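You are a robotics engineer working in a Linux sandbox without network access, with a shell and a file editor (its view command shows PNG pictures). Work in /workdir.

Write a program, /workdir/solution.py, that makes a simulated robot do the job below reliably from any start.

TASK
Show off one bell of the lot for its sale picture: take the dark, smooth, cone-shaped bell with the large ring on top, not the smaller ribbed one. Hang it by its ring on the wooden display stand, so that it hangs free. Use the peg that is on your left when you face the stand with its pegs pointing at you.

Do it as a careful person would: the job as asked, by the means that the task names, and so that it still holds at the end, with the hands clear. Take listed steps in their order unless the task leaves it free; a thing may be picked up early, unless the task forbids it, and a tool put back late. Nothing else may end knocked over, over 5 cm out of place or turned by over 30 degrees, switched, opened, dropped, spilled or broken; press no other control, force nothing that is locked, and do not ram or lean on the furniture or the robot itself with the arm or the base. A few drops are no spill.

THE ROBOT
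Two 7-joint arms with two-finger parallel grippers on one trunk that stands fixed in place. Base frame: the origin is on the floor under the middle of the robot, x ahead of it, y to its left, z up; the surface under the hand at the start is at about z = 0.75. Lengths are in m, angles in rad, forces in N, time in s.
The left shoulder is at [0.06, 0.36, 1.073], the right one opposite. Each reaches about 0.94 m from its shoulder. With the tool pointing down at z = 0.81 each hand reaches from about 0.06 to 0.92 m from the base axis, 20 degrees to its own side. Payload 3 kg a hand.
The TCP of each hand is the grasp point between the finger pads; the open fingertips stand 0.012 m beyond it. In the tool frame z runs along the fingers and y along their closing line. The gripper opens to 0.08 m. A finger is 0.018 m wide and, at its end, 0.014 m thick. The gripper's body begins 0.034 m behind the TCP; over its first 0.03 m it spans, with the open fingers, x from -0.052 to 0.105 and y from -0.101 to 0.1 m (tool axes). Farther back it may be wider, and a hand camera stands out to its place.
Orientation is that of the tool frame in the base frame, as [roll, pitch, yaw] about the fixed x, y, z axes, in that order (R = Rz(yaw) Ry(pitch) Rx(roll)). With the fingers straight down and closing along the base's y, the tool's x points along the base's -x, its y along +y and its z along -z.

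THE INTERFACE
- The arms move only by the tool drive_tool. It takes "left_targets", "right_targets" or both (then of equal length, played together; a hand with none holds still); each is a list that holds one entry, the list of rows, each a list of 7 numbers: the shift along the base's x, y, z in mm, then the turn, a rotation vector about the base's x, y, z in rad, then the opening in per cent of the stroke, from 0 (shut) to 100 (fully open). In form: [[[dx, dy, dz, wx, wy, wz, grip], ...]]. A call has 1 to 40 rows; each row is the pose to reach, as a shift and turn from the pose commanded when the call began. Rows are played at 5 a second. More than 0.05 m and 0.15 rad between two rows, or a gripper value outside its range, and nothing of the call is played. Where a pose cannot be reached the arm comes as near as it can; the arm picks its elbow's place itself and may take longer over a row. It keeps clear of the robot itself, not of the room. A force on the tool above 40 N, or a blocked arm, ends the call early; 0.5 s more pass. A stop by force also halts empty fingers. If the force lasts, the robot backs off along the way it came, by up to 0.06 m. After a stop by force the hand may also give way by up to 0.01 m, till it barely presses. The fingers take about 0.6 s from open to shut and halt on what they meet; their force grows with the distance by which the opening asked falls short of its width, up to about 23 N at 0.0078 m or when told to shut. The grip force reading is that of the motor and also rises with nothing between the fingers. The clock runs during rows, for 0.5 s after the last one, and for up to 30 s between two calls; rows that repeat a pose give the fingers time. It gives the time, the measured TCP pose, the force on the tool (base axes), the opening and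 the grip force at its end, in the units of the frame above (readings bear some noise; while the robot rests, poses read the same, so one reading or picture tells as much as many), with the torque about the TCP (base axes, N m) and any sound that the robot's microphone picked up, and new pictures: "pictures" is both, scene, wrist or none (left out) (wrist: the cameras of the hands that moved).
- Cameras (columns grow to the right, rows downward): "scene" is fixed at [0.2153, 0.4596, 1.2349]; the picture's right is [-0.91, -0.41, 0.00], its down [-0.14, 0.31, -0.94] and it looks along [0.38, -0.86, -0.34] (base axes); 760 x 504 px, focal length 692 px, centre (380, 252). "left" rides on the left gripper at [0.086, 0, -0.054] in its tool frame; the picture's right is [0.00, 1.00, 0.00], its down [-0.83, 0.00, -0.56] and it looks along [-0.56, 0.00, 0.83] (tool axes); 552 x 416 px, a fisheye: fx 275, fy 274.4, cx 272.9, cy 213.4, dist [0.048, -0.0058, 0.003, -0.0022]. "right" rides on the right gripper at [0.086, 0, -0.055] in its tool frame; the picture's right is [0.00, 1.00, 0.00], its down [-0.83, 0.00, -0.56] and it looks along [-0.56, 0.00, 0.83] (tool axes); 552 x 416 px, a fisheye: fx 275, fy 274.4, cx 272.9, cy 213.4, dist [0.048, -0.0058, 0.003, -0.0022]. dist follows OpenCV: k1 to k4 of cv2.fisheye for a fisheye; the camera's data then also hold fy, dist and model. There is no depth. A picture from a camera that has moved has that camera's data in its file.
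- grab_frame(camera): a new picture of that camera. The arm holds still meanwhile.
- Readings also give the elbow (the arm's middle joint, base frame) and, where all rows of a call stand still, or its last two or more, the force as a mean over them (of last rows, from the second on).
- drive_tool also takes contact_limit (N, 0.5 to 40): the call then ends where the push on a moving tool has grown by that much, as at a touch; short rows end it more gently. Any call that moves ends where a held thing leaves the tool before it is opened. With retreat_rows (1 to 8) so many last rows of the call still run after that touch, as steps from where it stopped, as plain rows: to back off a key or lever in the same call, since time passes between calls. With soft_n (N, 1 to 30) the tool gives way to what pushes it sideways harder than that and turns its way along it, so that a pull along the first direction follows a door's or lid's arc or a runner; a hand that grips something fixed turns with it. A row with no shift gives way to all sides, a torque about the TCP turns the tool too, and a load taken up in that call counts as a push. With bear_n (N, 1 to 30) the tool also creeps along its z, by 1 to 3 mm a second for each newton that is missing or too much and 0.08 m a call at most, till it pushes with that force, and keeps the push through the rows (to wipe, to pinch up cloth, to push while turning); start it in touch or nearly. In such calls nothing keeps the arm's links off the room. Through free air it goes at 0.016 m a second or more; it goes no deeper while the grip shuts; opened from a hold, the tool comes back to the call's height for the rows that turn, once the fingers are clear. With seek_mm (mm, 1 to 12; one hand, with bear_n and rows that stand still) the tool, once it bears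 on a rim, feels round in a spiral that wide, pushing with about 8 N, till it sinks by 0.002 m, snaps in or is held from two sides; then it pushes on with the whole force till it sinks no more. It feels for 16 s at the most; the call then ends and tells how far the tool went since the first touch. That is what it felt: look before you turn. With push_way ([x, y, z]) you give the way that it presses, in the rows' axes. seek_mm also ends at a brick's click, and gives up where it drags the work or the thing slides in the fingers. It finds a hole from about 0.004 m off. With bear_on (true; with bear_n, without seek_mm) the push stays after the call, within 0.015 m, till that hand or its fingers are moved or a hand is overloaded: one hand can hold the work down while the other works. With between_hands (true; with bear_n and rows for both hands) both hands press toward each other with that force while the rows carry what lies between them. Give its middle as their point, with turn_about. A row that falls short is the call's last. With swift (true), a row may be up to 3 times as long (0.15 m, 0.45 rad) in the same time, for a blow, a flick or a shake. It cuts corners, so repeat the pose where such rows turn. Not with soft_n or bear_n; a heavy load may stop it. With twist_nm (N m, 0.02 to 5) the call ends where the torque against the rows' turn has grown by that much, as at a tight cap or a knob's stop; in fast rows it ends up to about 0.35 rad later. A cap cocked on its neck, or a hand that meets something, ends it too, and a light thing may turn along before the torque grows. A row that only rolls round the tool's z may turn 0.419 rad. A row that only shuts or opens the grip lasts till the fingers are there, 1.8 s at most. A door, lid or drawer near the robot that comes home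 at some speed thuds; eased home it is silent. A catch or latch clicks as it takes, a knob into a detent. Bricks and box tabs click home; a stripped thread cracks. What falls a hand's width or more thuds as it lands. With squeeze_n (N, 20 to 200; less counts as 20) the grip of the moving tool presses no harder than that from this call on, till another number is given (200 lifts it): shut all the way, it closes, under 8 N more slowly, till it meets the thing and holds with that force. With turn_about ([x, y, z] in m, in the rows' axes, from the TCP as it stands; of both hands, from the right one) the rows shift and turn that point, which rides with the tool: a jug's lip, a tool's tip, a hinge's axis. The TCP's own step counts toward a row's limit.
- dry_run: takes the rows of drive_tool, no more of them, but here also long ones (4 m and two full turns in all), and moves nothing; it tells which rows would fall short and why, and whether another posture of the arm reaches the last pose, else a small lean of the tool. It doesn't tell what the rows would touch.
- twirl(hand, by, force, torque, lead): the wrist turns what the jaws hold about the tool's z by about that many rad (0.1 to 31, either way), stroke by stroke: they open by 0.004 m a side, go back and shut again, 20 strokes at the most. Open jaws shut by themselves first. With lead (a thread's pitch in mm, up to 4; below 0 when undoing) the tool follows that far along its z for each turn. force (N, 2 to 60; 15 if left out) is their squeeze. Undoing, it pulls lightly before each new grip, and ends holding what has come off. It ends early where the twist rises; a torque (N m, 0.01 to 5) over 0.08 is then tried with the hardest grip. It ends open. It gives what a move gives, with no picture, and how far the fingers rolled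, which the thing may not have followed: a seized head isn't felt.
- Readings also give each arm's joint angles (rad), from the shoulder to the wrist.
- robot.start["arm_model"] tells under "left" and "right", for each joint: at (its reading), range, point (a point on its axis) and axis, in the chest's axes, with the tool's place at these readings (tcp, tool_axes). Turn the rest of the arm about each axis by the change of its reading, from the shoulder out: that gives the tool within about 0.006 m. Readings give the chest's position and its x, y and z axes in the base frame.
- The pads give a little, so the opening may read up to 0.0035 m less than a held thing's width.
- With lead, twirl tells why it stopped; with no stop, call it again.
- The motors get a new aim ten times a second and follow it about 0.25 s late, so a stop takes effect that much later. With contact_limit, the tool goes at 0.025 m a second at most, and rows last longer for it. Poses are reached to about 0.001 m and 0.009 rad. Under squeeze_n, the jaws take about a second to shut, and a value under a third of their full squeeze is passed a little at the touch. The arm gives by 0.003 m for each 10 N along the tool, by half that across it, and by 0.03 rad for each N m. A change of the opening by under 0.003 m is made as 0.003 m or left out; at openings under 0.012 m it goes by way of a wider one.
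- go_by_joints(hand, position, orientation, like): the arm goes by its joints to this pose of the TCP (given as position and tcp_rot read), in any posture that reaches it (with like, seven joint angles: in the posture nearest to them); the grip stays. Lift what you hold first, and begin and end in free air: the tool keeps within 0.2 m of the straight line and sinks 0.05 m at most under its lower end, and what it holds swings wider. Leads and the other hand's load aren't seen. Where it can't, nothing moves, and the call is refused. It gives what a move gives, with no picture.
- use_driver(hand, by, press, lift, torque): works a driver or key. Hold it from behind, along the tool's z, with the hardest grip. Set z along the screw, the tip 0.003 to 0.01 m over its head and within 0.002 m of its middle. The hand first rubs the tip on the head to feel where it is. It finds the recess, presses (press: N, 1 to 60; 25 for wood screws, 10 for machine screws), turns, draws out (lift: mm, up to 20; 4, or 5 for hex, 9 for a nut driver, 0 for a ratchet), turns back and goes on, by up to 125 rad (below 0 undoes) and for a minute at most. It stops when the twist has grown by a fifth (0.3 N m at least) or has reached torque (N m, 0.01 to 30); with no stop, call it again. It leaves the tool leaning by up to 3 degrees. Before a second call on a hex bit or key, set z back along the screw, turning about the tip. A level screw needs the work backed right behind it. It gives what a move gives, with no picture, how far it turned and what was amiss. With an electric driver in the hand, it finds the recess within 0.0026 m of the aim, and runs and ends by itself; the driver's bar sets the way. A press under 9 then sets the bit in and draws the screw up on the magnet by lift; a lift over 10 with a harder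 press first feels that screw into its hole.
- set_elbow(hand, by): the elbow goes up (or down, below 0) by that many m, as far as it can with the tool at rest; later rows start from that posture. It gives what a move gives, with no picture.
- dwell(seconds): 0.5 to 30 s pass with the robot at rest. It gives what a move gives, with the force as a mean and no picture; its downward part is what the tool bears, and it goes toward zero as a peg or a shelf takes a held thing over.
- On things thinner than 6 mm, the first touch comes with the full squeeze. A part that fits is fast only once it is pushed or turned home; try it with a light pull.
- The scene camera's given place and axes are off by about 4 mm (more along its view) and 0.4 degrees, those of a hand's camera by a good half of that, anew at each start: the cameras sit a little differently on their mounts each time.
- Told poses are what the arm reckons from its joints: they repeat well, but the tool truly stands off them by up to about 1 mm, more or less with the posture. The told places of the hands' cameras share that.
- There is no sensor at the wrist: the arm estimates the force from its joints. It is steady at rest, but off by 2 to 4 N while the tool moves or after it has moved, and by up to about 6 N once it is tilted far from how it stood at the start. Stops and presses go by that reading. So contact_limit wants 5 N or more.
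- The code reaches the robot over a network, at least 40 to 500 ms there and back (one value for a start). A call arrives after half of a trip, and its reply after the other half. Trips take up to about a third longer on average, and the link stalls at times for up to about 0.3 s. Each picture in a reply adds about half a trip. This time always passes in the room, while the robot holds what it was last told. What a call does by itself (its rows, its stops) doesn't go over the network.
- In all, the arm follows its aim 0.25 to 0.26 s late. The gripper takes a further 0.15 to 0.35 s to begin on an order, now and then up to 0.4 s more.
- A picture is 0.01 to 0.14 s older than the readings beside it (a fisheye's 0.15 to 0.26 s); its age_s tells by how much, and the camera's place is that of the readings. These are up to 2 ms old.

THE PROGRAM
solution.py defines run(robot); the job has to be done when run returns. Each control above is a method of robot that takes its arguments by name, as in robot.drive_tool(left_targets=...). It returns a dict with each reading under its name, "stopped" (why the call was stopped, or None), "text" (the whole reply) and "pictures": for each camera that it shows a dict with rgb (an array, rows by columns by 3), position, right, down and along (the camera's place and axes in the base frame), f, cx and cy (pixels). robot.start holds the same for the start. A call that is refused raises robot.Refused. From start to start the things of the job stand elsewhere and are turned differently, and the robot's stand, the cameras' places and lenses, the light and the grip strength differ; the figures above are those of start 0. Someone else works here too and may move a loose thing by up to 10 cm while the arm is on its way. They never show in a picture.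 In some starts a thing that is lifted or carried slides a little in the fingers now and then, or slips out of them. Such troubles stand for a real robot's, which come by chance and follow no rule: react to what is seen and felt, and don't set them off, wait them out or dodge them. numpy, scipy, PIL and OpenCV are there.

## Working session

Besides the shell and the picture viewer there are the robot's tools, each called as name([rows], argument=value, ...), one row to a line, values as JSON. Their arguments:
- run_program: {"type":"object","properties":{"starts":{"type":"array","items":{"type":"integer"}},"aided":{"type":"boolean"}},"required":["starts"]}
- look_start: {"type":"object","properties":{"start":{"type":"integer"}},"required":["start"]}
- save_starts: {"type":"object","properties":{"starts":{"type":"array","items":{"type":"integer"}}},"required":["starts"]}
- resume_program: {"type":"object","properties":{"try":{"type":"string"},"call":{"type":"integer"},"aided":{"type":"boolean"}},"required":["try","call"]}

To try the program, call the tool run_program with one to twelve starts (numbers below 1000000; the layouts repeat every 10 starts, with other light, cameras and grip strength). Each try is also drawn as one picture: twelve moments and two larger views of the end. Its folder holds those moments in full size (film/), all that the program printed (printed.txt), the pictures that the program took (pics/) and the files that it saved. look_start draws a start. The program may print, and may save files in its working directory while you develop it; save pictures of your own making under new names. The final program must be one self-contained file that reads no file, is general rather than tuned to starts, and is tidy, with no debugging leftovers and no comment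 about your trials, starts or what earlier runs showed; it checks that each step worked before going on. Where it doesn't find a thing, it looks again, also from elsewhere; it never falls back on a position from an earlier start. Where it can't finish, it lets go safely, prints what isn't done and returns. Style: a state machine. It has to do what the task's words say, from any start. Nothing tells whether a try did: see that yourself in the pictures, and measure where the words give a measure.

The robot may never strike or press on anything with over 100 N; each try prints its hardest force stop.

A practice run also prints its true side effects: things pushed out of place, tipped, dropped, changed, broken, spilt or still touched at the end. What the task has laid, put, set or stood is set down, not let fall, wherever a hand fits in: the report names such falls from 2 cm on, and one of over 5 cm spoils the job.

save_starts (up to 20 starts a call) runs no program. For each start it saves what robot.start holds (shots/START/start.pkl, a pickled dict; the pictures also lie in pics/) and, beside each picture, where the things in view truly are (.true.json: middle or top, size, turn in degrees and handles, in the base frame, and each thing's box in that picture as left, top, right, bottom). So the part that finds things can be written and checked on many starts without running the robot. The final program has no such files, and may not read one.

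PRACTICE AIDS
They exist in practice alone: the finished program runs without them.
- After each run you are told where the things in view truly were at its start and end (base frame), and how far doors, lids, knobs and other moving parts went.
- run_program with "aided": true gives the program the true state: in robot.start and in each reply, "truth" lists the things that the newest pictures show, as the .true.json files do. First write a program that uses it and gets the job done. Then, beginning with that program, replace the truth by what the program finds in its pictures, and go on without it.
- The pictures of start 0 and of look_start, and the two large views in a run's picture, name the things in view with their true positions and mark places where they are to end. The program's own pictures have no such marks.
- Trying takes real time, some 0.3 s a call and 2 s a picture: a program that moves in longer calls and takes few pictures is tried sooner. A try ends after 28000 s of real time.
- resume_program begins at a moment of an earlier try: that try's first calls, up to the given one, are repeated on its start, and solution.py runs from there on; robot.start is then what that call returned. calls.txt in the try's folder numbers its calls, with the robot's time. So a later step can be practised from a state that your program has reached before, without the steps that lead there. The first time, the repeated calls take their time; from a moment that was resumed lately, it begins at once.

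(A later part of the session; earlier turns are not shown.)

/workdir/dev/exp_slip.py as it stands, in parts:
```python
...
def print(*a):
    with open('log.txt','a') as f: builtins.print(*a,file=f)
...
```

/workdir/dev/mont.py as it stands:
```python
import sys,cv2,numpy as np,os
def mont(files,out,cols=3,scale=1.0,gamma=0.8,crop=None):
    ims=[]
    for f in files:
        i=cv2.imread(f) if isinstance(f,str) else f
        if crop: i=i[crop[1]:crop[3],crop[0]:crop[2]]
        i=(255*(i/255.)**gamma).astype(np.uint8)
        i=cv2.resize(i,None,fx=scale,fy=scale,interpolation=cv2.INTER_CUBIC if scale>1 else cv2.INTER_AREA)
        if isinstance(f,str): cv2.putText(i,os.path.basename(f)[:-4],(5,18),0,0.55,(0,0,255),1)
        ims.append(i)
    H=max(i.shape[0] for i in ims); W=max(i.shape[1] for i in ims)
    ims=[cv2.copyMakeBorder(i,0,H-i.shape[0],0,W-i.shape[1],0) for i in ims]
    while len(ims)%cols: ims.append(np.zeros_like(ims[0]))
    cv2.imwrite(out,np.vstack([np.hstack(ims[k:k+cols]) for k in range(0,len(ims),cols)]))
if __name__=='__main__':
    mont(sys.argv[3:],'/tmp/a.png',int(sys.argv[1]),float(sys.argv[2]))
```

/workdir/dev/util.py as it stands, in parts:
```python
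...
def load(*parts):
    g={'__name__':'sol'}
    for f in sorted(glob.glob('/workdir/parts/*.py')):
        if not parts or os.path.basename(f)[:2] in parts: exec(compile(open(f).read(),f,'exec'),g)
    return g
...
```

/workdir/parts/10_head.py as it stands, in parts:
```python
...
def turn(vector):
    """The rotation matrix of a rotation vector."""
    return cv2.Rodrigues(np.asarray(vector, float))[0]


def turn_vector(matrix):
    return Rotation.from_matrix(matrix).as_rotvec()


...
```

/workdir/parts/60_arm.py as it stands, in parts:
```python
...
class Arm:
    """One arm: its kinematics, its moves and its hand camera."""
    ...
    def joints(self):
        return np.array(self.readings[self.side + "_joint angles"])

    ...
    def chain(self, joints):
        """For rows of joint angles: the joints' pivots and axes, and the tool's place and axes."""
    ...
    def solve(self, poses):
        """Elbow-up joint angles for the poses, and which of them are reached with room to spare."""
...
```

run_program(starts=[0,1,2,3,4,5,7,9], aided=true)

```text
start 0: the program ran to its end; ended at 51 s after 30 calls; force stops 0; side effects: none; picture: runs/008_start0/film.png
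truly, at the start (base frame, m): ring top bell middle [0.756, -0.051, 0.774], turned 89.0 degrees; left peg of the display stand top [0.464, -0.335, 0.939], turned 34.0 degrees; tiny chain bell middle [0.675, -0.083, 0.756], turned to 0.0 degrees (shut 0.0, open 360.0); tiny string bell middle [0.663, 0.055, 0.761], turned to 0.1 degrees (shut 0.0, open 360.0); mini cow bell clip jaw middle [0.804, -0.099, 0.793], turned to -0.0 degrees (shut 0.0, open 32.0); mini cow bell clip middle [0.809, -0.098, 0.787], turned to -0.6 degrees (shut -55.0, open 55.0); mini cow bell clip jaw middle [0.822, -0.136, 0.793], turned to -0.0 degrees (shut 0.0, open 32.0); ribbed bell middle [0.805, -0.053, 0.766], turned -42.0 degrees; postal scale tare button middle [0.544, -0.585, 0.769], slid to -0.0 (shut 0.0, open 0.002); mini cow bell clip middle [0.827, -0.135, 0.787], turned to -0.6 degrees (shut -55.0, open 55.0); mini cow bell middle [0.807, -0.099, 0.762], turned -81.0 degrees; display stand middle [0.505, -0.306, 0.849], turned 34.0 degrees; small chain bell middle [0.726, -0.181, 0.756], turned to -0.2 degrees (shut 0.0, open 360.0); small chain bell clapper middle [0.713, -0.184, 0.753], turned to 0.0 degrees (shut -26.0, open 26.0); totem pole bell middle [0.867, -0.001, 0.802], turned -69.0 degrees; small string bell middle [0.79, 0.115, 0.764], turned to -3.0 degrees (shut 0.0, open 360.0)
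truly, at the end (base frame, m): ring top bell middle [0.756, -0.051, 0.774], turned 89.0 degrees; left peg of the display stand top [0.464, -0.335, 0.939], turned 34.0 degrees; display stand middle [0.505, -0.306, 0.849], turned 34.0 degrees; postal scale tare button middle [0.544, -0.585, 0.769], slid to -0.0 (shut 0.0, open 0.002); large poly bag middle [0.612, 0.394, 0.752]; ball can lid middle [0.779, 0.485, 0.957], turned -55.0 degrees
truly, parts that move: tiny chain bell turns from 0 (shut) to 360 (open) degrees: 0 at the start, 0 to 0 on the way, 0 at the end; tiny string bell turns from 0 (shut) to 360 (open) degrees: 0.1 at the start, 0.1 to 0.1 on the way, 0.1 at the end; mini cow bell clip jaw turns from 0 (shut) to 32 (open) degrees: -0 at the start, -0 to -0 on the way, -0 at the end; mini cow bell clip turns from -55 (shut) to 55 (open) degrees: -0.6 at the start, -0.6 to -0.6 on the way, -0.6 at the end; mini cow bell clip jaw turns from 0 (shut) to 32 (open) degrees: -0 at the start, -0 to -0 on the way, -0 at the end; postal scale tare button slides from 0 (shut) to 2 (open) mm: -0 at the start, -0 to -0 on the way, -0 at the end; mini cow bell clip turns from -55 (shut) to 55 (open) degrees: -0.6 at the start, -0.6 to -0.6 on the way, -0.6 at the end; small chain bell turns from 0 (shut) to 360 (open) degrees: -0.2 at the start, -0.2 to -0.2 on the way, -0.2 at the end

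start 1: the program ran to its end; ended at 55 s after 35 calls; force stops 0; side effects: none; picture: runs/008_start1/film.png
truly, at the start (base frame, m): ring top bell middle [0.902, 0.158, 0.774], turned 83.0 degrees; left peg of the display stand top [0.578, -0.152, 0.939], turned 114.0 degrees; tiny string bell middle [0.613, 0.155, 0.761], turned to 0.1 degrees (shut 0.0, open 360.0); small string bell middle [0.74, 0.215, 0.764], turned to -3.0 degrees (shut 0.0, open 360.0); postal scale middle [0.58, -0.43, 0.759], turned -90.0 degrees; tiny string bell clapper middle [0.6, 0.161, 0.755], turned to 0.1 degrees (shut -26.0, open 26.0); brass turtle middle [0.583, 0.361, 0.757], turned -50.0 degrees; ball can lid middle [0.729, 0.585, 0.957], turned -55.0 degrees; postal scale tare button middle [0.494, -0.485, 0.769], slid to -0.0 (shut 0.0, open 0.002); display stand middle [0.556, -0.107, 0.849], turned 114.0 degrees; totem pole bell middle [0.817, 0.099, 0.802], turned -69.0 degrees; tennis ball middle [0.73, 0.583, 0.918], turned -90.0 degrees; makeup brush middle [0.74, -0.32, 0.766], turned -10.0 degrees; medium string bell middle [0.856, 0.258, 0.765], turned to -0.1 degrees (shut 0.0, open 360.0); mini cow bell clip jaw middle [0.754, 0.001, 0.793], turned to -0.0 degrees (shut 0.0, open 32.0); ribbed bell middle [0.755, 0.047, 0.766], turned -42.0 degrees
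truly, at the end (base frame, m): ring top bell middle [0.902, 0.158, 0.774], turned 83.0 degrees; left peg of the display stand top [0.578, -0.152, 0.939], turned 114.0 degrees; postal scale tare button middle [0.494, -0.485, 0.769], slid to -0.0 (shut 0.0, open 0.002); pen middle [0.515, -0.575, 0.755], turned -30.0 degrees; large poly bag middle [0.562, 0.494, 0.752]; postal scale middle [0.58, -0.43, 0.759], turned -90.0 degrees; brass turtle middle [0.583, 0.361, 0.757], turned -50.0 degrees; tennis ball middle [0.73, 0.583, 0.918], turned -90.0 degrees
truly, parts that move: tiny string bell turns from 0 (shut) to 360 (open) degrees: 0.1 at the start, 0.1 to 0.1 on the way, 0.1 at the end; small string bell turns from 0 (shut) to 360 (open) degrees: -3 at the start, -3 to -3 on the way, -3 at the end; tiny string bell clapper turns from -26 (shut) to 26 (open) degrees: 0.1 at the start, 0.1 to 0.1 on the way, 0.1 at the end; postal scale tare button slides from 0 (shut) to 2 (open) mm: -0 at the start, -0 to -0 on the way, -0 at the end; medium string bell turns from 0 (shut) to 360 (open) degrees: -0.1 at the start, -0.1 to -0.1 on the way, -0.1 at the end; mini cow bell clip jaw turns from 0 (shut) to 32 (open) degrees: -0 at the start, -0 to -0 on the way, -0 at the end; small chain bell turns from 0 (shut) to 360 (open) degrees: -0.2 at the start, -0.2 to -0.2 on the way, -0.2 at the end; mini cow bell clip jaw turns from 0 (shut) to 32 (open) degrees: -0 at the start, -0 to -0 on the way, -0 at the end

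start 2: the program crashed; ended at 5 s after 2 calls; force stops 0; side effects: none; picture: runs/008_start2/film.png
truly, at the start (base frame, m): ring top bell middle [0.743, 0.054, 0.774], turned 94.0 degrees; left peg of the display stand top [0.434, -0.011, 0.939], turned 47.0 degrees; ball can lid middle [0.729, 0.535, 0.957], turned -55.0 degrees; brass turtle middle [0.583, 0.311, 0.757], turned -50.0 degrees; tennis ball middle [0.73, 0.533, 0.918], turned -90.0 degrees; small string bell middle [0.74, 0.165, 0.764], turned to -3.0 degrees (shut 0.0, open 360.0); small chain bell middle [0.676, -0.131, 0.756], turned to -0.2 degrees (shut 0.0, open 360.0); tiny string bell middle [0.613, 0.104, 0.761], turned to 0.1 degrees (shut 0.0, open 360.0); medium chain bell middle [0.75, -0.153, 0.757], turned to -1.3 degrees (shut 0.0, open 360.0); mini cow bell clip jaw middle [0.772, -0.086, 0.793], turned to -0.0 degrees (shut 0.0, open 32.0); bead chain middle [0.792, -0.227, 0.758], turned -90.0 degrees; large chain bell middle [0.783, -0.176, 0.759], turned to 0.3 degrees (shut 0.0, open 360.0); iron frog figurine middle [0.698, 0.44, 0.767], turned -120.0 degrees; makeup brush middle [0.74, -0.37, 0.766], turned -10.0 degrees; mini cow bell clip middle [0.777, -0.085, 0.787], turned to -0.6 degrees (shut -55.0, open 55.0); tennis ball can middle [0.729, 0.535, 0.854], turned -55.0 degrees
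truly, at the end (base frame, m): ring top bell middle [0.743, 0.054, 0.774], turned 94.0 degrees; left peg of the display stand top [0.434, -0.011, 0.939], turned 47.0 degrees; postal scale tare button middle [0.494, -0.535, 0.769], slid to -0.0 (shut 0.0, open 0.002); ball can lid middle [0.729, 0.535, 0.957], turned -55.0 degrees; large poly bag middle [0.563, 0.444, 0.752]; postal scale middle [0.58, -0.48, 0.759], turned -90.0 degrees; tennis ball middle [0.73, 0.533, 0.918], turned -90.0 degrees; pen middle [0.515, -0.625, 0.755], turned -30.0 degrees; brass turtle middle [0.583, 0.311, 0.757], turned -50.0 degrees
truly, parts that move: small string bell turns from 0 (shut) to 360 (open) degrees: -3 at the start, -3 to -3 on the way, -3 at the end; small chain bell turns from 0 (shut) to 360 (open) degrees: -0.2 at the start, -0.2 to -0.2 on the way, -0.2 at the end; tiny string bell turns from 0 (shut) to 360 (open) degrees: 0.1 at the start, 0.1 to 0.1 on the way, 0.1 at the end; medium chain bell turns from 0 (shut) to 360 (open) degrees: -1.3 at the start, -1.3 to -1.3 on the way, -1.3 at the end; mini cow bell clip jaw turns from 0 (shut) to 32 (open) degrees: -0 at the start, -0 to -0 on the way, -0 at the end; large chain bell turns from 0 (shut) to 360 (open) degrees: 0.3 at the start, 0.3 to 0.3 on the way, 0.3 at the end; mini cow bell clip turns from -55 (shut) to 55 (open) degrees: -0.6 at the start, -0.6 to -0.6 on the way, -0.6 at the end; mini cow bell clip jaw turns from 0 (shut) to 32 (open) degrees: -0 at the start, -0 to -0 on the way, -0 at the end
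Traceback (most recent call last):
  File "solution.py", line 605, in run
    try: _run(REC)
         ~~~~^^^^^
  File "solution.py", line 566, in run
    st=np.array(T['display stand']['centre']);
                ~^^^^^^^^^^^^^^^^^
KeyError: 'display stand'

start 3: the program crashed; ended at 5 s after 2 calls; force stops 0; side effects: none; picture: runs/008_start3/film.png
truly, at the start (base frame, m): ring top bell middle [0.843, 0.142, 0.774], turned 69.0 degrees; left peg of the display stand top [0.504, 0.054, 0.939], turned -24.0 degrees; ball can lid middle [0.729, 0.535, 0.957], turned -55.0 degrees; small chain bell middle [0.676, -0.131, 0.756], turned to -0.2 degrees (shut 0.0, open 360.0); medium chain bell middle [0.75, -0.153, 0.757], turned to -1.3 degrees (shut 0.0, open 360.0); tennis ball middle [0.73, 0.533, 0.918], turned -90.0 degrees; makeup brush middle [0.74, -0.37, 0.766], turned -10.0 degrees; bead chain middle [0.792, -0.227, 0.758], turned -90.0 degrees; large chain bell middle [0.783, -0.176, 0.759], turned to 0.3 degrees (shut 0.0, open 360.0); mini cow bell clip jaw middle [0.772, -0.086, 0.793], turned to -0.0 degrees (shut 0.0, open 32.0); mini cow bell clip middle [0.777, -0.085, 0.787], turned to -0.6 degrees (shut -55.0, open 55.0); postal scale middle [0.58, -0.48, 0.759], turned -90.0 degrees; brass turtle middle [0.583, 0.311, 0.757], turned -50.0 degrees; mini cow bell clip jaw middle [0.754, -0.049, 0.793], turned to -0.0 degrees (shut 0.0, open 32.0); flower handle bell middle [0.819, -0.118, 0.804], turned -86.0 degrees; mini cow bell clip middle [0.759, -0.048, 0.787], turned to -0.6 degrees (shut -55.0, open 55.0)
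truly, at the end (base frame, m): ring top bell middle [0.843, 0.142, 0.774], turned 69.0 degrees; left peg of the display stand top [0.504, 0.054, 0.939], turned -24.0 degrees; postal scale tare button middle [0.494, -0.535, 0.769], slid to -0.0 (shut 0.0, open 0.002); ball can lid middle [0.729, 0.535, 0.957], turned -55.0 degrees; large poly bag middle [0.563, 0.444, 0.752]; postal scale middle [0.58, -0.48, 0.759], turned -90.0 degrees; tennis ball middle [0.73, 0.533, 0.918], turned -90.0 degrees; pen middle [0.515, -0.625, 0.755], turned -30.0 degrees; brass turtle middle [0.583, 0.311, 0.757], turned -50.0 degrees; brass fish middle [0.569, 0.612, 0.757], turned -70.0 degrees
truly, parts that move: small chain bell turns from 0 (shut) to 360 (open) degrees: -0.2 at the start, -0.2 to -0.2 on the way, -0.2 at the end; medium chain bell turns from 0 (shut) to 360 (open) degrees: -1.3 at the start, -1.3 to -1.3 on the way, -1.3 at the end; large chain bell turns from 0 (shut) to 360 (open) degrees: 0.3 at the start, 0.3 to 0.3 on the way, 0.3 at the end; mini cow bell clip jaw turns from 0 (shut) to 32 (open) degrees: -0 at the start, -0 to -0 on the way, -0 at the end; mini cow bell clip turns from -55 (shut) to 55 (open) degrees: -0.6 at the start, -0.6 to -0.6 on the way, -0.6 at the end; mini cow bell clip jaw turns from 0 (shut) to 32 (open) degrees: -0 at the start, -0 to -0 on the way, -0 at the end; mini cow bell clip turns from -55 (shut) to 55 (open) degrees: -0.6 at the start, -0.6 to -0.6 on the way, -0.6 at the end; tiny chain bell turns from 0 (shut) to 360 (open) degrees: 0 at the start, 0 to 0 on the way, 0 at the end
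Traceback (most recent call last):
  File "solution.py", line 605, in run
    try: _run(REC)
         ~~~~^^^^^
  File "solution.py", line 566, in run
    st=np.array(T['display stand']['centre']);
                ~^^^^^^^^^^^^^^^^^
KeyError: 'display stand'

start 4: the program ran to its end; ended at 53 s after 35 calls; force stops 0; side effects: none; picture: runs/008_start4/film.png
truly, at the start (base frame, m): ring top bell middle [0.895, 0.129, 0.774], turned -90.0 degrees; left peg of the display stand top [0.45, 0.034, 0.939], turned 41.0 degrees; small chain bell clapper middle [0.663, -0.134, 0.753], turned to 0.0 degrees (shut -26.0, open 26.0); brass turtle middle [0.583, 0.311, 0.757], turned -50.0 degrees; small chain bell middle [0.676, -0.131, 0.756], turned to -0.2 degrees (shut 0.0, open 360.0); medium chain bell clapper middle [0.736, -0.155, 0.754], turned to 0.0 degrees (shut -25.0, open 25.0); medium chain bell middle [0.75, -0.153, 0.757], turned to -1.3 degrees (shut 0.0, open 360.0); ball can lid middle [0.729, 0.535, 0.957], turned -55.0 degrees; mini cow bell clip jaw middle [0.772, -0.086, 0.793], turned to -0.0 degrees (shut 0.0, open 32.0); bead chain middle [0.792, -0.227, 0.758], turned -90.0 degrees; large chain bell middle [0.783, -0.176, 0.759], turned to 0.3 degrees (shut 0.0, open 360.0); makeup brush middle [0.74, -0.37, 0.766], turned -10.0 degrees; mini cow bell clip middle [0.777, -0.085, 0.787], turned to -0.6 degrees (shut -55.0, open 55.0); display stand middle [0.487, 0.068, 0.849], turned 41.0 degrees; mini cow bell clip jaw middle [0.754, -0.049, 0.793], turned to -0.0 degrees (shut 0.0, open 32.0); large poly bag middle [0.563, 0.444, 0.752]
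truly, at the end (base frame, m): ring top bell middle [0.895, 0.129, 0.774], turned -90.0 degrees; left peg of the display stand top [0.45, 0.034, 0.939], turned 41.0 degrees; postal scale tare button middle [0.494, -0.535, 0.769], slid to -0.0 (shut 0.0, open 0.002); ball can lid middle [0.729, 0.535, 0.957], turned -55.0 degrees; large poly bag middle [0.563, 0.444, 0.752]; postal scale middle [0.58, -0.48, 0.759], turned -90.0 degrees; pen middle [0.515, -0.625, 0.755], turned -30.0 degrees; tennis ball middle [0.73, 0.533, 0.918], turned -90.0 degrees; brass turtle middle [0.583, 0.311, 0.757], turned -50.0 degrees
truly, parts that move: small chain bell clapper turns from -26 (shut) to 26 (open) degrees: 0 at the start, 0 to 0 on the way, 0 at the end; small chain bell turns from 0 (shut) to 360 (open) degrees: -0.2 at the start, -0.2 to -0.2 on the way, -0.2 at the end; medium chain bell clapper turns from -25 (shut) to 25 (open) degrees: 0 at the start, 0 to 0 on the way, 0 at the end; medium chain bell turns from 0 (shut) to 360 (open) degrees: -1.3 at the start, -1.3 to -1.3 on the way, -1.3 at the end; mini cow bell clip jaw turns from 0 (shut) to 32 (open) degrees: -0 at the start, -0 to -0 on the way, -0 at the end; large chain bell turns from 0 (shut) to 360 (open) degrees: 0.3 at the start, 0.3 to 0.3 on the way, 0.3 at the end; mini cow bell clip turns from -55 (shut) to 55 (open) degrees: -0.6 at the start, -0.6 to -0.6 on the way, -0.6 at the end; mini cow bell clip jaw turns from 0 (shut) to 32 (open) degrees: -0 at the start, -0 to -0 on the way, -0 at the end

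start 5: the program ran to its end; ended at 63 s after 35 calls; force stops 0; side effects: none; picture: runs/008_start5/film.png
truly, at the start (base frame, m): ring top bell middle [0.867, -0.264, 0.774], turned -130.0 degrees; left peg of the display stand top [0.461, 0.012, 0.939], turned -7.0 degrees; display stand middle [0.511, 0.007, 0.849], turned -7.0 degrees; small chain bell clapper middle [0.663, -0.184, 0.753], turned to 0.0 degrees (shut -26.0, open 26.0); small chain bell middle [0.676, -0.181, 0.756], turned to -0.2 degrees (shut 0.0, open 360.0); postal scale middle [0.58, -0.53, 0.759], turned -90.0 degrees; tiny chain bell middle [0.625, -0.083, 0.756], turned to 0.0 degrees (shut 0.0, open 360.0); postal scale tare button middle [0.494, -0.585, 0.769], slid to -0.0 (shut 0.0, open 0.002)
truly, at the end (base frame, m): ring top bell middle [0.867, -0.264, 0.774], turned -130.0 degrees; left peg of the display stand top [0.461, 0.012, 0.939], turned -7.0 degrees; postal scale tare button middle [0.494, -0.585, 0.769], slid to -0.0 (shut 0.0, open 0.002); ball can lid middle [0.729, 0.485, 0.957], turned -55.0 degrees; large poly bag middle [0.562, 0.394, 0.752]; tennis ball middle [0.73, 0.483, 0.918], turned -90.0 degrees; postal scale middle [0.58, -0.53, 0.759], turned -90.0 degrees; brass fish middle [0.569, 0.563, 0.757], turned -70.0 degrees; poly bag with a brass fish middle [0.571, 0.564, 0.755]
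truly, parts that move: small chain bell clapper turns from -26 (shut) to 26 (open) degrees: 0 at the start, 0 to 0 on the way, 0 at the end; small chain bell turns from 0 (shut) to 360 (open) degrees: -0.2 at the start, -0.2 to -0.2 on the way, -0.2 at the end; tiny chain bell turns from 0 (shut) to 360 (open) degrees: 0 at the start, 0 to 0 on the way, 0 at the end; postal scale tare button slides from 0 (shut) to 2 (open) mm: -0 at the start, -0 to -0 on the way, -0 at the end; tiny string bell turns from 0 (shut) to 360 (open) degrees: 0.1 at the start, 0.1 to 0.1 on the way, 0.1 at the end; small string bell turns from 0 (shut) to 360 (open) degrees: -3 at the start, -3 to -3 on the way, -3 at the end; mini cow bell clip jaw turns from 0 (shut) to 32 (open) degrees: -0 at the start, -0 to -0 on the way, -0 at the end; mini cow bell clip turns from -55 (shut) to 55 (open) degrees: -0.6 at the start, -0.6 to -0.6 on the way, -0.6 at the end

start 7: the program ran to its end; ended at 52 s after 35 calls; force stops 0; side effects: none; picture: runs/008_start7/film.png
truly, at the start (base frame, m): ring top bell middle [0.843, 0.061, 0.774], turned 98.0 degrees; left peg of the display stand top [0.623, -0.074, 0.939], turned 104.0 degrees; postal scale tare button middle [0.644, -0.285, 0.769], slid to -0.0 (shut 0.0, open 0.002); pen middle [0.665, -0.375, 0.755], turned -30.0 degrees; display stand middle [0.609, -0.026, 0.849], turned 104.0 degrees; postal scale middle [0.73, -0.23, 0.759], turned -90.0 degrees
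truly, at the end (base frame, m): ring top bell middle [0.843, 0.061, 0.774], turned 98.0 degrees; left peg of the display stand top [0.623, -0.074, 0.939], turned 104.0 degrees
truly, parts that move: postal scale tare button slides from 0 (shut) to 2 (open) mm: -0 at the start, -0 to -0 on the way, -0 at the end; small chain bell clapper turns from -26 (shut) to 26 (open) degrees: 0 at the start, 0 to 0 on the way, 0 at the end; small chain bell turns from 0 (shut) to 360 (open) degrees: -0.2 at the start, -0.2 to -0.2 on the way, -0.2 at the end; tiny chain bell turns from 0 (shut) to 360 (open) degrees: 0 at the start, 0 to 0 on the way, 0 at the end; medium chain bell clapper turns from -25 (shut) to 25 (open) degrees: 0 at the start, 0 to 0 on the way, 0 at the end; medium chain bell turns from 0 (shut) to 360 (open) degrees: -1.3 at the start, -1.3 to -1.3 on the way, -1.3 at the end; mini cow bell clip jaw turns from 0 (shut) to 32 (open) degrees: -0 at the start, -0 to -0 on the way, -0 at the end; mini cow bell clip jaw turns from 0 (shut) to 32 (open) degrees: -0 at the start, -0 to -0 on the way, -0 at the end

start 9: the program ran to its end; ended at 64 s after 35 calls; force stops 0; side effects: none; picture: runs/008_start9/film.png
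truly, at the start (base frame, m): ring top bell middle [0.784, 0.141, 0.774], turned 107.0 degrees; left peg of the display stand top [0.587, 0.045, 0.939], turned -115.0 degrees; ball can lid middle [0.729, 0.535, 0.957], turned -55.0 degrees; tennis ball middle [0.73, 0.533, 0.918], turned -90.0 degrees; mini cow bell clip jaw middle [0.772, -0.086, 0.793], turned to -0.0 degrees (shut 0.0, open 32.0); small chain bell middle [0.676, -0.131, 0.756], turned to -0.2 degrees (shut 0.0, open 360.0); brass turtle middle [0.583, 0.311, 0.757], turned -50.0 degrees; mini cow bell clip middle [0.777, -0.085, 0.787], turned to -0.6 degrees (shut -55.0, open 55.0); mini cow bell clip jaw middle [0.754, -0.049, 0.793], turned to -0.0 degrees (shut 0.0, open 32.0); medium chain bell clapper middle [0.736, -0.155, 0.754], turned to 0.0 degrees (shut -25.0, open 25.0); medium chain bell middle [0.75, -0.153, 0.757], turned to -1.3 degrees (shut 0.0, open 360.0); mini cow bell clip middle [0.759, -0.048, 0.787], turned to -0.6 degrees (shut -55.0, open 55.0); large chain bell middle [0.783, -0.176, 0.759], turned to 0.3 degrees (shut 0.0, open 360.0); flower handle bell middle [0.819, -0.118, 0.804], turned -86.0 degrees; bead chain middle [0.792, -0.227, 0.758], turned -90.0 degrees; display stand middle [0.567, -0.001, 0.849], turned -115.0 degrees
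truly, at the end (base frame, m): ring top bell middle [0.784, 0.141, 0.774], turned 107.0 degrees; left peg of the display stand top [0.587, 0.045, 0.939], turned -115.0 degrees; postal scale tare button middle [0.494, -0.535, 0.769], slid to -0.0 (shut 0.0, open 0.002); ball can lid middle [0.729, 0.535, 0.957], turned -55.0 degrees; large poly bag middle [0.563, 0.444, 0.752]; postal scale middle [0.58, -0.48, 0.759], turned -90.0 degrees; pen middle [0.515, -0.625, 0.755], turned -30.0 degrees; tennis ball middle [0.73, 0.533, 0.918], turned -90.0 degrees; brass turtle middle [0.583, 0.311, 0.757], turned -50.0 degrees
truly, parts that move: mini cow bell clip jaw turns from 0 (shut) to 32 (open) degrees: -0 at the start, -0 to -0 on the way, -0 at the end; small chain bell turns from 0 (shut) to 360 (open) degrees: -0.2 at the start, -0.2 to -0.2 on the way, -0.2 at the end; mini cow bell clip turns from -55 (shut) to 55 (open) degrees: -0.6 at the start, -0.6 to -0.6 on the way, -0.6 at the end; mini cow bell clip jaw turns from 0 (shut) to 32 (open) degrees: -0 at the start, -0 to -0 on the way, -0 at the end; medium chain bell clapper turns from -25 (shut) to 25 (open) degrees: 0 at the start, 0 to 0 on the way, 0 at the end; medium chain bell turns from 0 (shut) to 360 (open) degrees: -1.3 at the start, -1.3 to -1.3 on the way, -1.3 at the end; mini cow bell clip turns from -55 (shut) to 55 (open) degrees: -0.6 at the start, -0.6 to -0.6 on the way, -0.6 at the end; large chain bell turns from 0 (shut) to 360 (open) degrees: 0.3 at the start, 0.3 to 0.3 on the way, 0.3 at the end
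```

```bash
cd /workdir && cat runs/008_start1/log.txt | cut -c1-900; grep -h -E "blocked|unreach|STOP" runs/008_*/log.txt; python - <<'E'
import sys,glob; sys.path.insert(0,'dev')
from mont import mont
f=[x for x in sorted(glob.glob('runs/008_start1/pics/*.png')) if '000' not in x]
mont(f,'/tmp/a.png',5,0.62)
E
```

```text
1 left [0.36 0.45 1.12] err [-0.3  0.   0. ] q [-0.075 -0.805 -0.176  2.641 -0.131  1.3   -0.164] dq [ 0.2169 -0.015  -0.176  -0.0003 -0.1304  0.0095  0.1274]
2 right [ 0.36 -0.45  1.12] err [-0.2 -0.3  0.2] q [-0.138 -0.798 -0.126  2.641 -0.093  1.297 -0.201] dq [ 0.1535 -0.008  -0.1259 -0.0003 -0.0934  0.0063  0.091 ]
3 left [0.36 0.42 1.12] err [-0.2  0.5 -0.2] q [-0.073 -0.822 -0.101  2.656 -0.077  1.306 -0.019] dq [ 0.1249 -0.0048 -0.1009 -0.0007 -0.0764  0.0036  0.0785]
5 left [0.36 0.08 1.12] err [0.  0.1 0.3] q [ 0.265 -0.501  0.424  2.398  0.211  1.216  0.365] dq [-0.4857 -0.046   0.4243 -0.0086  0.2114  0.0255 -0.186 ]
7 left [0.66 0.06 1.06] err [0.  0.4 0.1] q [ 0.157  0.408  0.367  1.567 -0.152  1.192  0.55 ] dq [-0.3065  0.0202  0.3672  0.0001 -0.1518  0.0046  0.0863]
9 left [0.68 0.36 1.06] err [ 0.2 -0.1  0. ] q [-0.229  0.234  0.25   1.801 -0.063  1.117 -0.459] dq [-0.2291  0.0081  0.2502 -0.0013 -0.0624  0.0034  0.0406]
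11 left [ 0.5839 -0.0539  1.04  ] err [ 0.0545 -0.3947  0.    ] q [ 0.143  0.464  0.634  1.609 -0.293  1.161 -1.206] dq [-0.5259  0.0732  0.6341 -0.0056 -0.2925  0.025   0.1799]
13 left [ 0.5123 -0.0659  1.04  ] err [-0.3155 -0.3298  0.3   ] q [ 0.3    0.278  0.499  1.824 -0.148  1.08   0.096] dq [-0.4553  0.0319  0.4993 -0.0026 -0.1475  0.0107  0.0957]
15 left [ 0.5047 -0.1381  1.04  ] err [0.2166 0.3904 0.1   ] q [ 0.559  0.412  0.337  1.611 -0.15   1.148  1.48 ] dq [-0.2827  0.0219  0.3371 -0.0044 -0.1502  0.0114  0.0934]
{'stopped': None, 'text': 'left hand would fall short: row 2 (row 2: the arm is stretched; short by 0.422 m and 0.0 rad; no clear posture reaches the last pose from here)', 'left hand would fall short': 'row 2 (row 2: the arm is stretched; short by 0.422 m and 0.0 rad; no clear posture reaches the last pose from here)', 'pictures': {}}
{'stopped': None, 'text': 'every row is in reach', 'every row is in reach': '', 'pictures': {}}
19 left [0.36 0.45 1.12] err [-0.3 -0.4 -0.7] q [ 0.087 -0.833 -0.307  2.637 -0.229  1.319 -0.068] dq [ 0.3789 -0.043  -0.307  -0.0043 -0.2284  0.0285  0.2234]
20 right [ 0.36 -0.42  1.12] err [-0.2 -0.6  0. ] q [-0.133 -0.819 -0.054  2.656 -0.04   1.304 -0.063] dq [ 0.0645 -0.0018 -0.0538 -0.0007 -0.0403  0.0016  0.0351]
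22 right [ 0.36 -0.08  1.12] err [-0.3  0.7  0.2] q [ 0.201 -0.518  0.478  2.4    0.25   1.22   0.346] dq [-0.5497 -0.0634  0.4782 -0.0063  0.2495  0.0301 -0.2039]
24 right [ 0.66 -0.06  1.06] err [ 0.6 -0.7  0. ] q [ 0.106  0.422  0.431  1.559 -0.183  1.204  0.565] dq [-0.3573  0.0338  0.4309 -0.0075 -0.1835  0.017   0.1023]
26 right [ 0.68 -0.36  1.06] err [-0.8  0.3  0.1] q [-0.291  0.23   0.316  1.812 -0.079  1.105 -0.449] dq [-0.291   0.0038  0.3158  0.0102 -0.0793 -0.009   0.0514]
28 right [ 0.5154 -0.0628  1.04  ] err [0.1775 0.502  0.    ] q [ 0.066  0.023  0.517  2.128 -0.016  0.99   1.415] dq [-0.5119  0.0031  0.517   0.     -0.0164 -0.0034  0.0097]
30 right [ 0.5026 -0.1343  1.04  ] err [ 0.3418 -0.3241  0.3   ] q [ 0.058 -0.124  0.405  2.286  0.059  0.974 -0.047] dq [-0.4135 -0.0093  0.405  -0.0013  0.0584  0.0047 -0.0459]
32 right [ 0.568  -0.1658  1.04  ] err [ 0.4137 -0.4095 -0.4   ] q [ 0.049  0.021  0.316  2.129 -0.007  0.99  -1.396] dq [-0.3166 -0.      0.3157  0.0025 -0.0069 -0.0046  0.0104]
35 right [ 0.36 -0.45  1.12] err [0.1 0.3 0.8] q [-0.482 -0.801  0.152  2.639  0.12   1.3   -0.41 ] dq [-0.1905 -0.011   0.1521 -0.0023  0.1196  0.0093 -0.118 ]
unreach left [ 0.5442 -0.2605  1.04  ] [ 0.9082  1.0716  0.0009  0.4672 -0.0005  1.6013 -1.3734]
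unreach left [ 0.448  -0.3248  1.04  ] [ 1.0554  1.0716  0.0004  0.4672 -0.0006  1.6006  1.3736]
```

View /tmp/a.png

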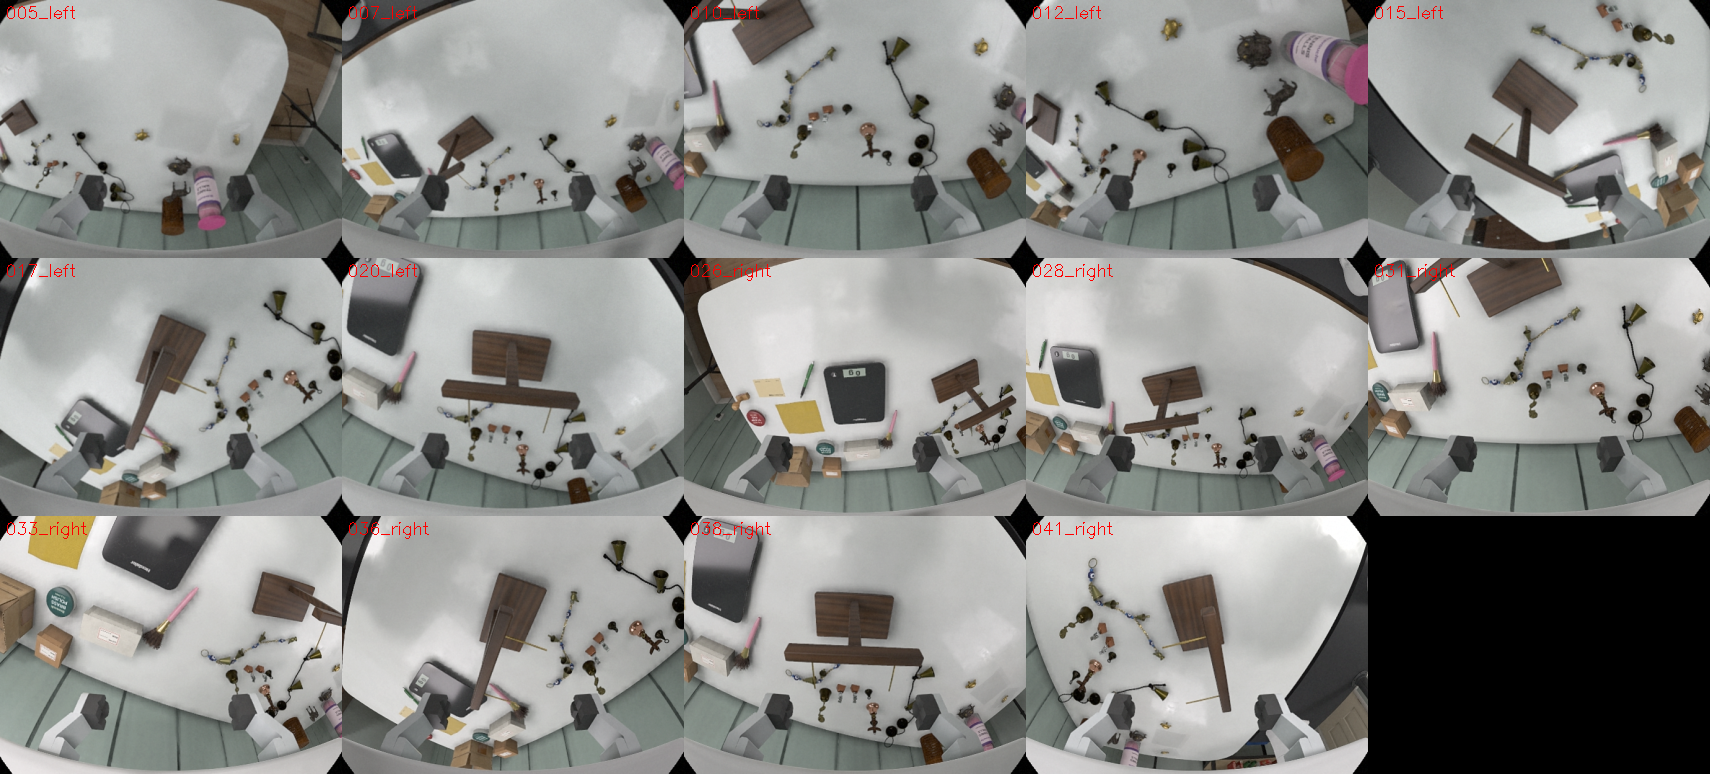

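```bash
cd /workdir && cat >> dev/util.py <<'E'
import pickle
def calls(run):
    """recorded calls of a run, with rgb put back"""
    C=pickle.load(open(f'/workdir/runs/{run}/calls.pkl','rb'))
    files=[f for f in sorted(glob.glob(f'/workdir/runs/{run}/pics/*.png'),key=lambda f:int(os.path.basename(f).split('_')[0]))]
    first=[f for f in files if os.path.basename(f).startswith('000_')]; rest=[f for f in files if f not in first]
    for k,(name,kw,rep) in enumerate(C):
        if isinstance(rep,tuple): continue
        for cam,p in rep['pictures'].items():
            if k==0: f=[f for f in first if cam in f][0]
            else: f=rest.pop(0); assert cam in f,(f,cam)
            p['file']=f
    return C
def runviews(g,run):
    C=calls(run); R=dict(C[0][2]); arms={s:g['Arm'](None,s,R) for s in('left','right')}; V=[]; T={}
    for k,(name,kw,rep) in enumerate(C):
        if isinstance(rep,tuple): continue
        for t in rep.get('truth',[]) or []: T[t['name']]=t
        if name=='grab_frame':
            a=arms.get(kw['camera'])
            if a is None: continue
            p=rep['pictures'][a.side]; p['rgb']=cv2.imread(p['file'])[:,:,::-1].copy()
            v=g['View'](p,a.mount,a.pose,a.width); v.side=a.side; v.call=k; v.file=p['file']; v.truth=dict(T); V.append(v)
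        elif name!='dry_run': R.update(rep)
    return arms,V,T
E
cat > /tmp/t.py <<'E'
import sys; sys.path.insert(0,'/workdir/dev')
from util import *
g=load(); globals().update({k:v for k,v in g.items() if not k.startswith('__')})
np.set_printoptions(precision=3,suppress=True,linewidth=200)
C=calls('008_start1'); R=dict(C[0][2]); arms={s:Arm(None,s,R) for s in('left','right')}
for name,kw,rep in C[1:]:
    if name!='drive_tool': continue
    a=arms['left' if 'left_targets' in kw else 'right']; q=a.joints[None].copy(); p0=a.pose
    for r in kw[a.side+'_targets'][0]:
        P=p0.p+np.array(r[:3])/1000; F=turn(r[3:6])@p0.R
        for _ in range(3):
            pv,ax,p,Rr=a.chain(q); e=np.c_[P-p,0.3*turn_vector(F@Rr.transpose(0,2,1))]
            J=np.concatenate([np.cross(ax,p[:,None]-pv),0.3*ax],axis=2)
            q+=(J@np.linalg.solve(J.transpose(0,2,1)@J+1e-5*np.eye(6),e[...,None]))[...,0]
    R.update(rep); print(a.side,a.joints-q[0])
arms,V,T=runviews(g,'008_start1')
ims=[]
for v in [V[1],V[2],V[6],V[8]]:
    ims+= [np.clip(v.rgb[:,:,::-1]*200,0,255).astype(np.uint8), np.dstack([v.wood*255]*3).astype(np.uint8), np.dstack([v.dark*255,v.dark*255,v.dark*200+55*~v.usable]).astype(np.uint8), np.dstack([(v.rgb.min(2)>.62)*255]*3).astype(np.uint8)]
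mont(ims,'/tmp/a.png',4,0.7,1)
E
python /tmp/t.py
```

```text
left [-0.001 -0.002  0.002  0.002  0.002 -0.    -0.002]
right [ 0.003 -0.002 -0.003  0.001 -0.002  0.002  0.002]
left [-0.002 -0.     0.002  0.     0.001  0.     0.001]
left [ 0.005  0.003 -0.004 -0.003 -0.004  0.002  0.001]
left [ 0.018 -0.006 -0.025  0.003  0.014 -0.005 -0.012]
left [ 0.022  0.    -0.023 -0.001  0.007  0.002 -0.005]
left [-0.015  0.003  0.018  0.002 -0.009 -0.003  0.011]
left [ 0.008 -0.    -0.007 -0.     0.004  0.002 -0.004]
left [ 0.011  0.001 -0.011 -0.002 -0.     0.004  0.003]
left [-0.007 -0.     0.004  0.003  0.008 -0.004 -0.009]
right [-0.    -0.001 -0.001 -0.    -0.001  0.001 -0.004]
right [ 0.013  0.002 -0.011  0.001 -0.002 -0.001  0.014]
right [ 0.03  -0.004 -0.038 -0.004  0.018  0.003 -0.017]
right [ 0.028 -0.009 -0.032  0.011  0.011 -0.012 -0.008]
right [ 0.022 -0.    -0.019  0.    -0.002 -0.003 -0.   ]
right [ 0.013  0.002 -0.013 -0.001 -0.003  0.003  0.001]
right [ 0.006 -0.001 -0.008  0.003  0.001 -0.005  0.004]
right [-0.074 -0.011  0.063 -0.     0.04   0.008 -0.041]
right [ 0.004 -0.    -0.006 -0.001  0.002  0.001 -0.003]
```

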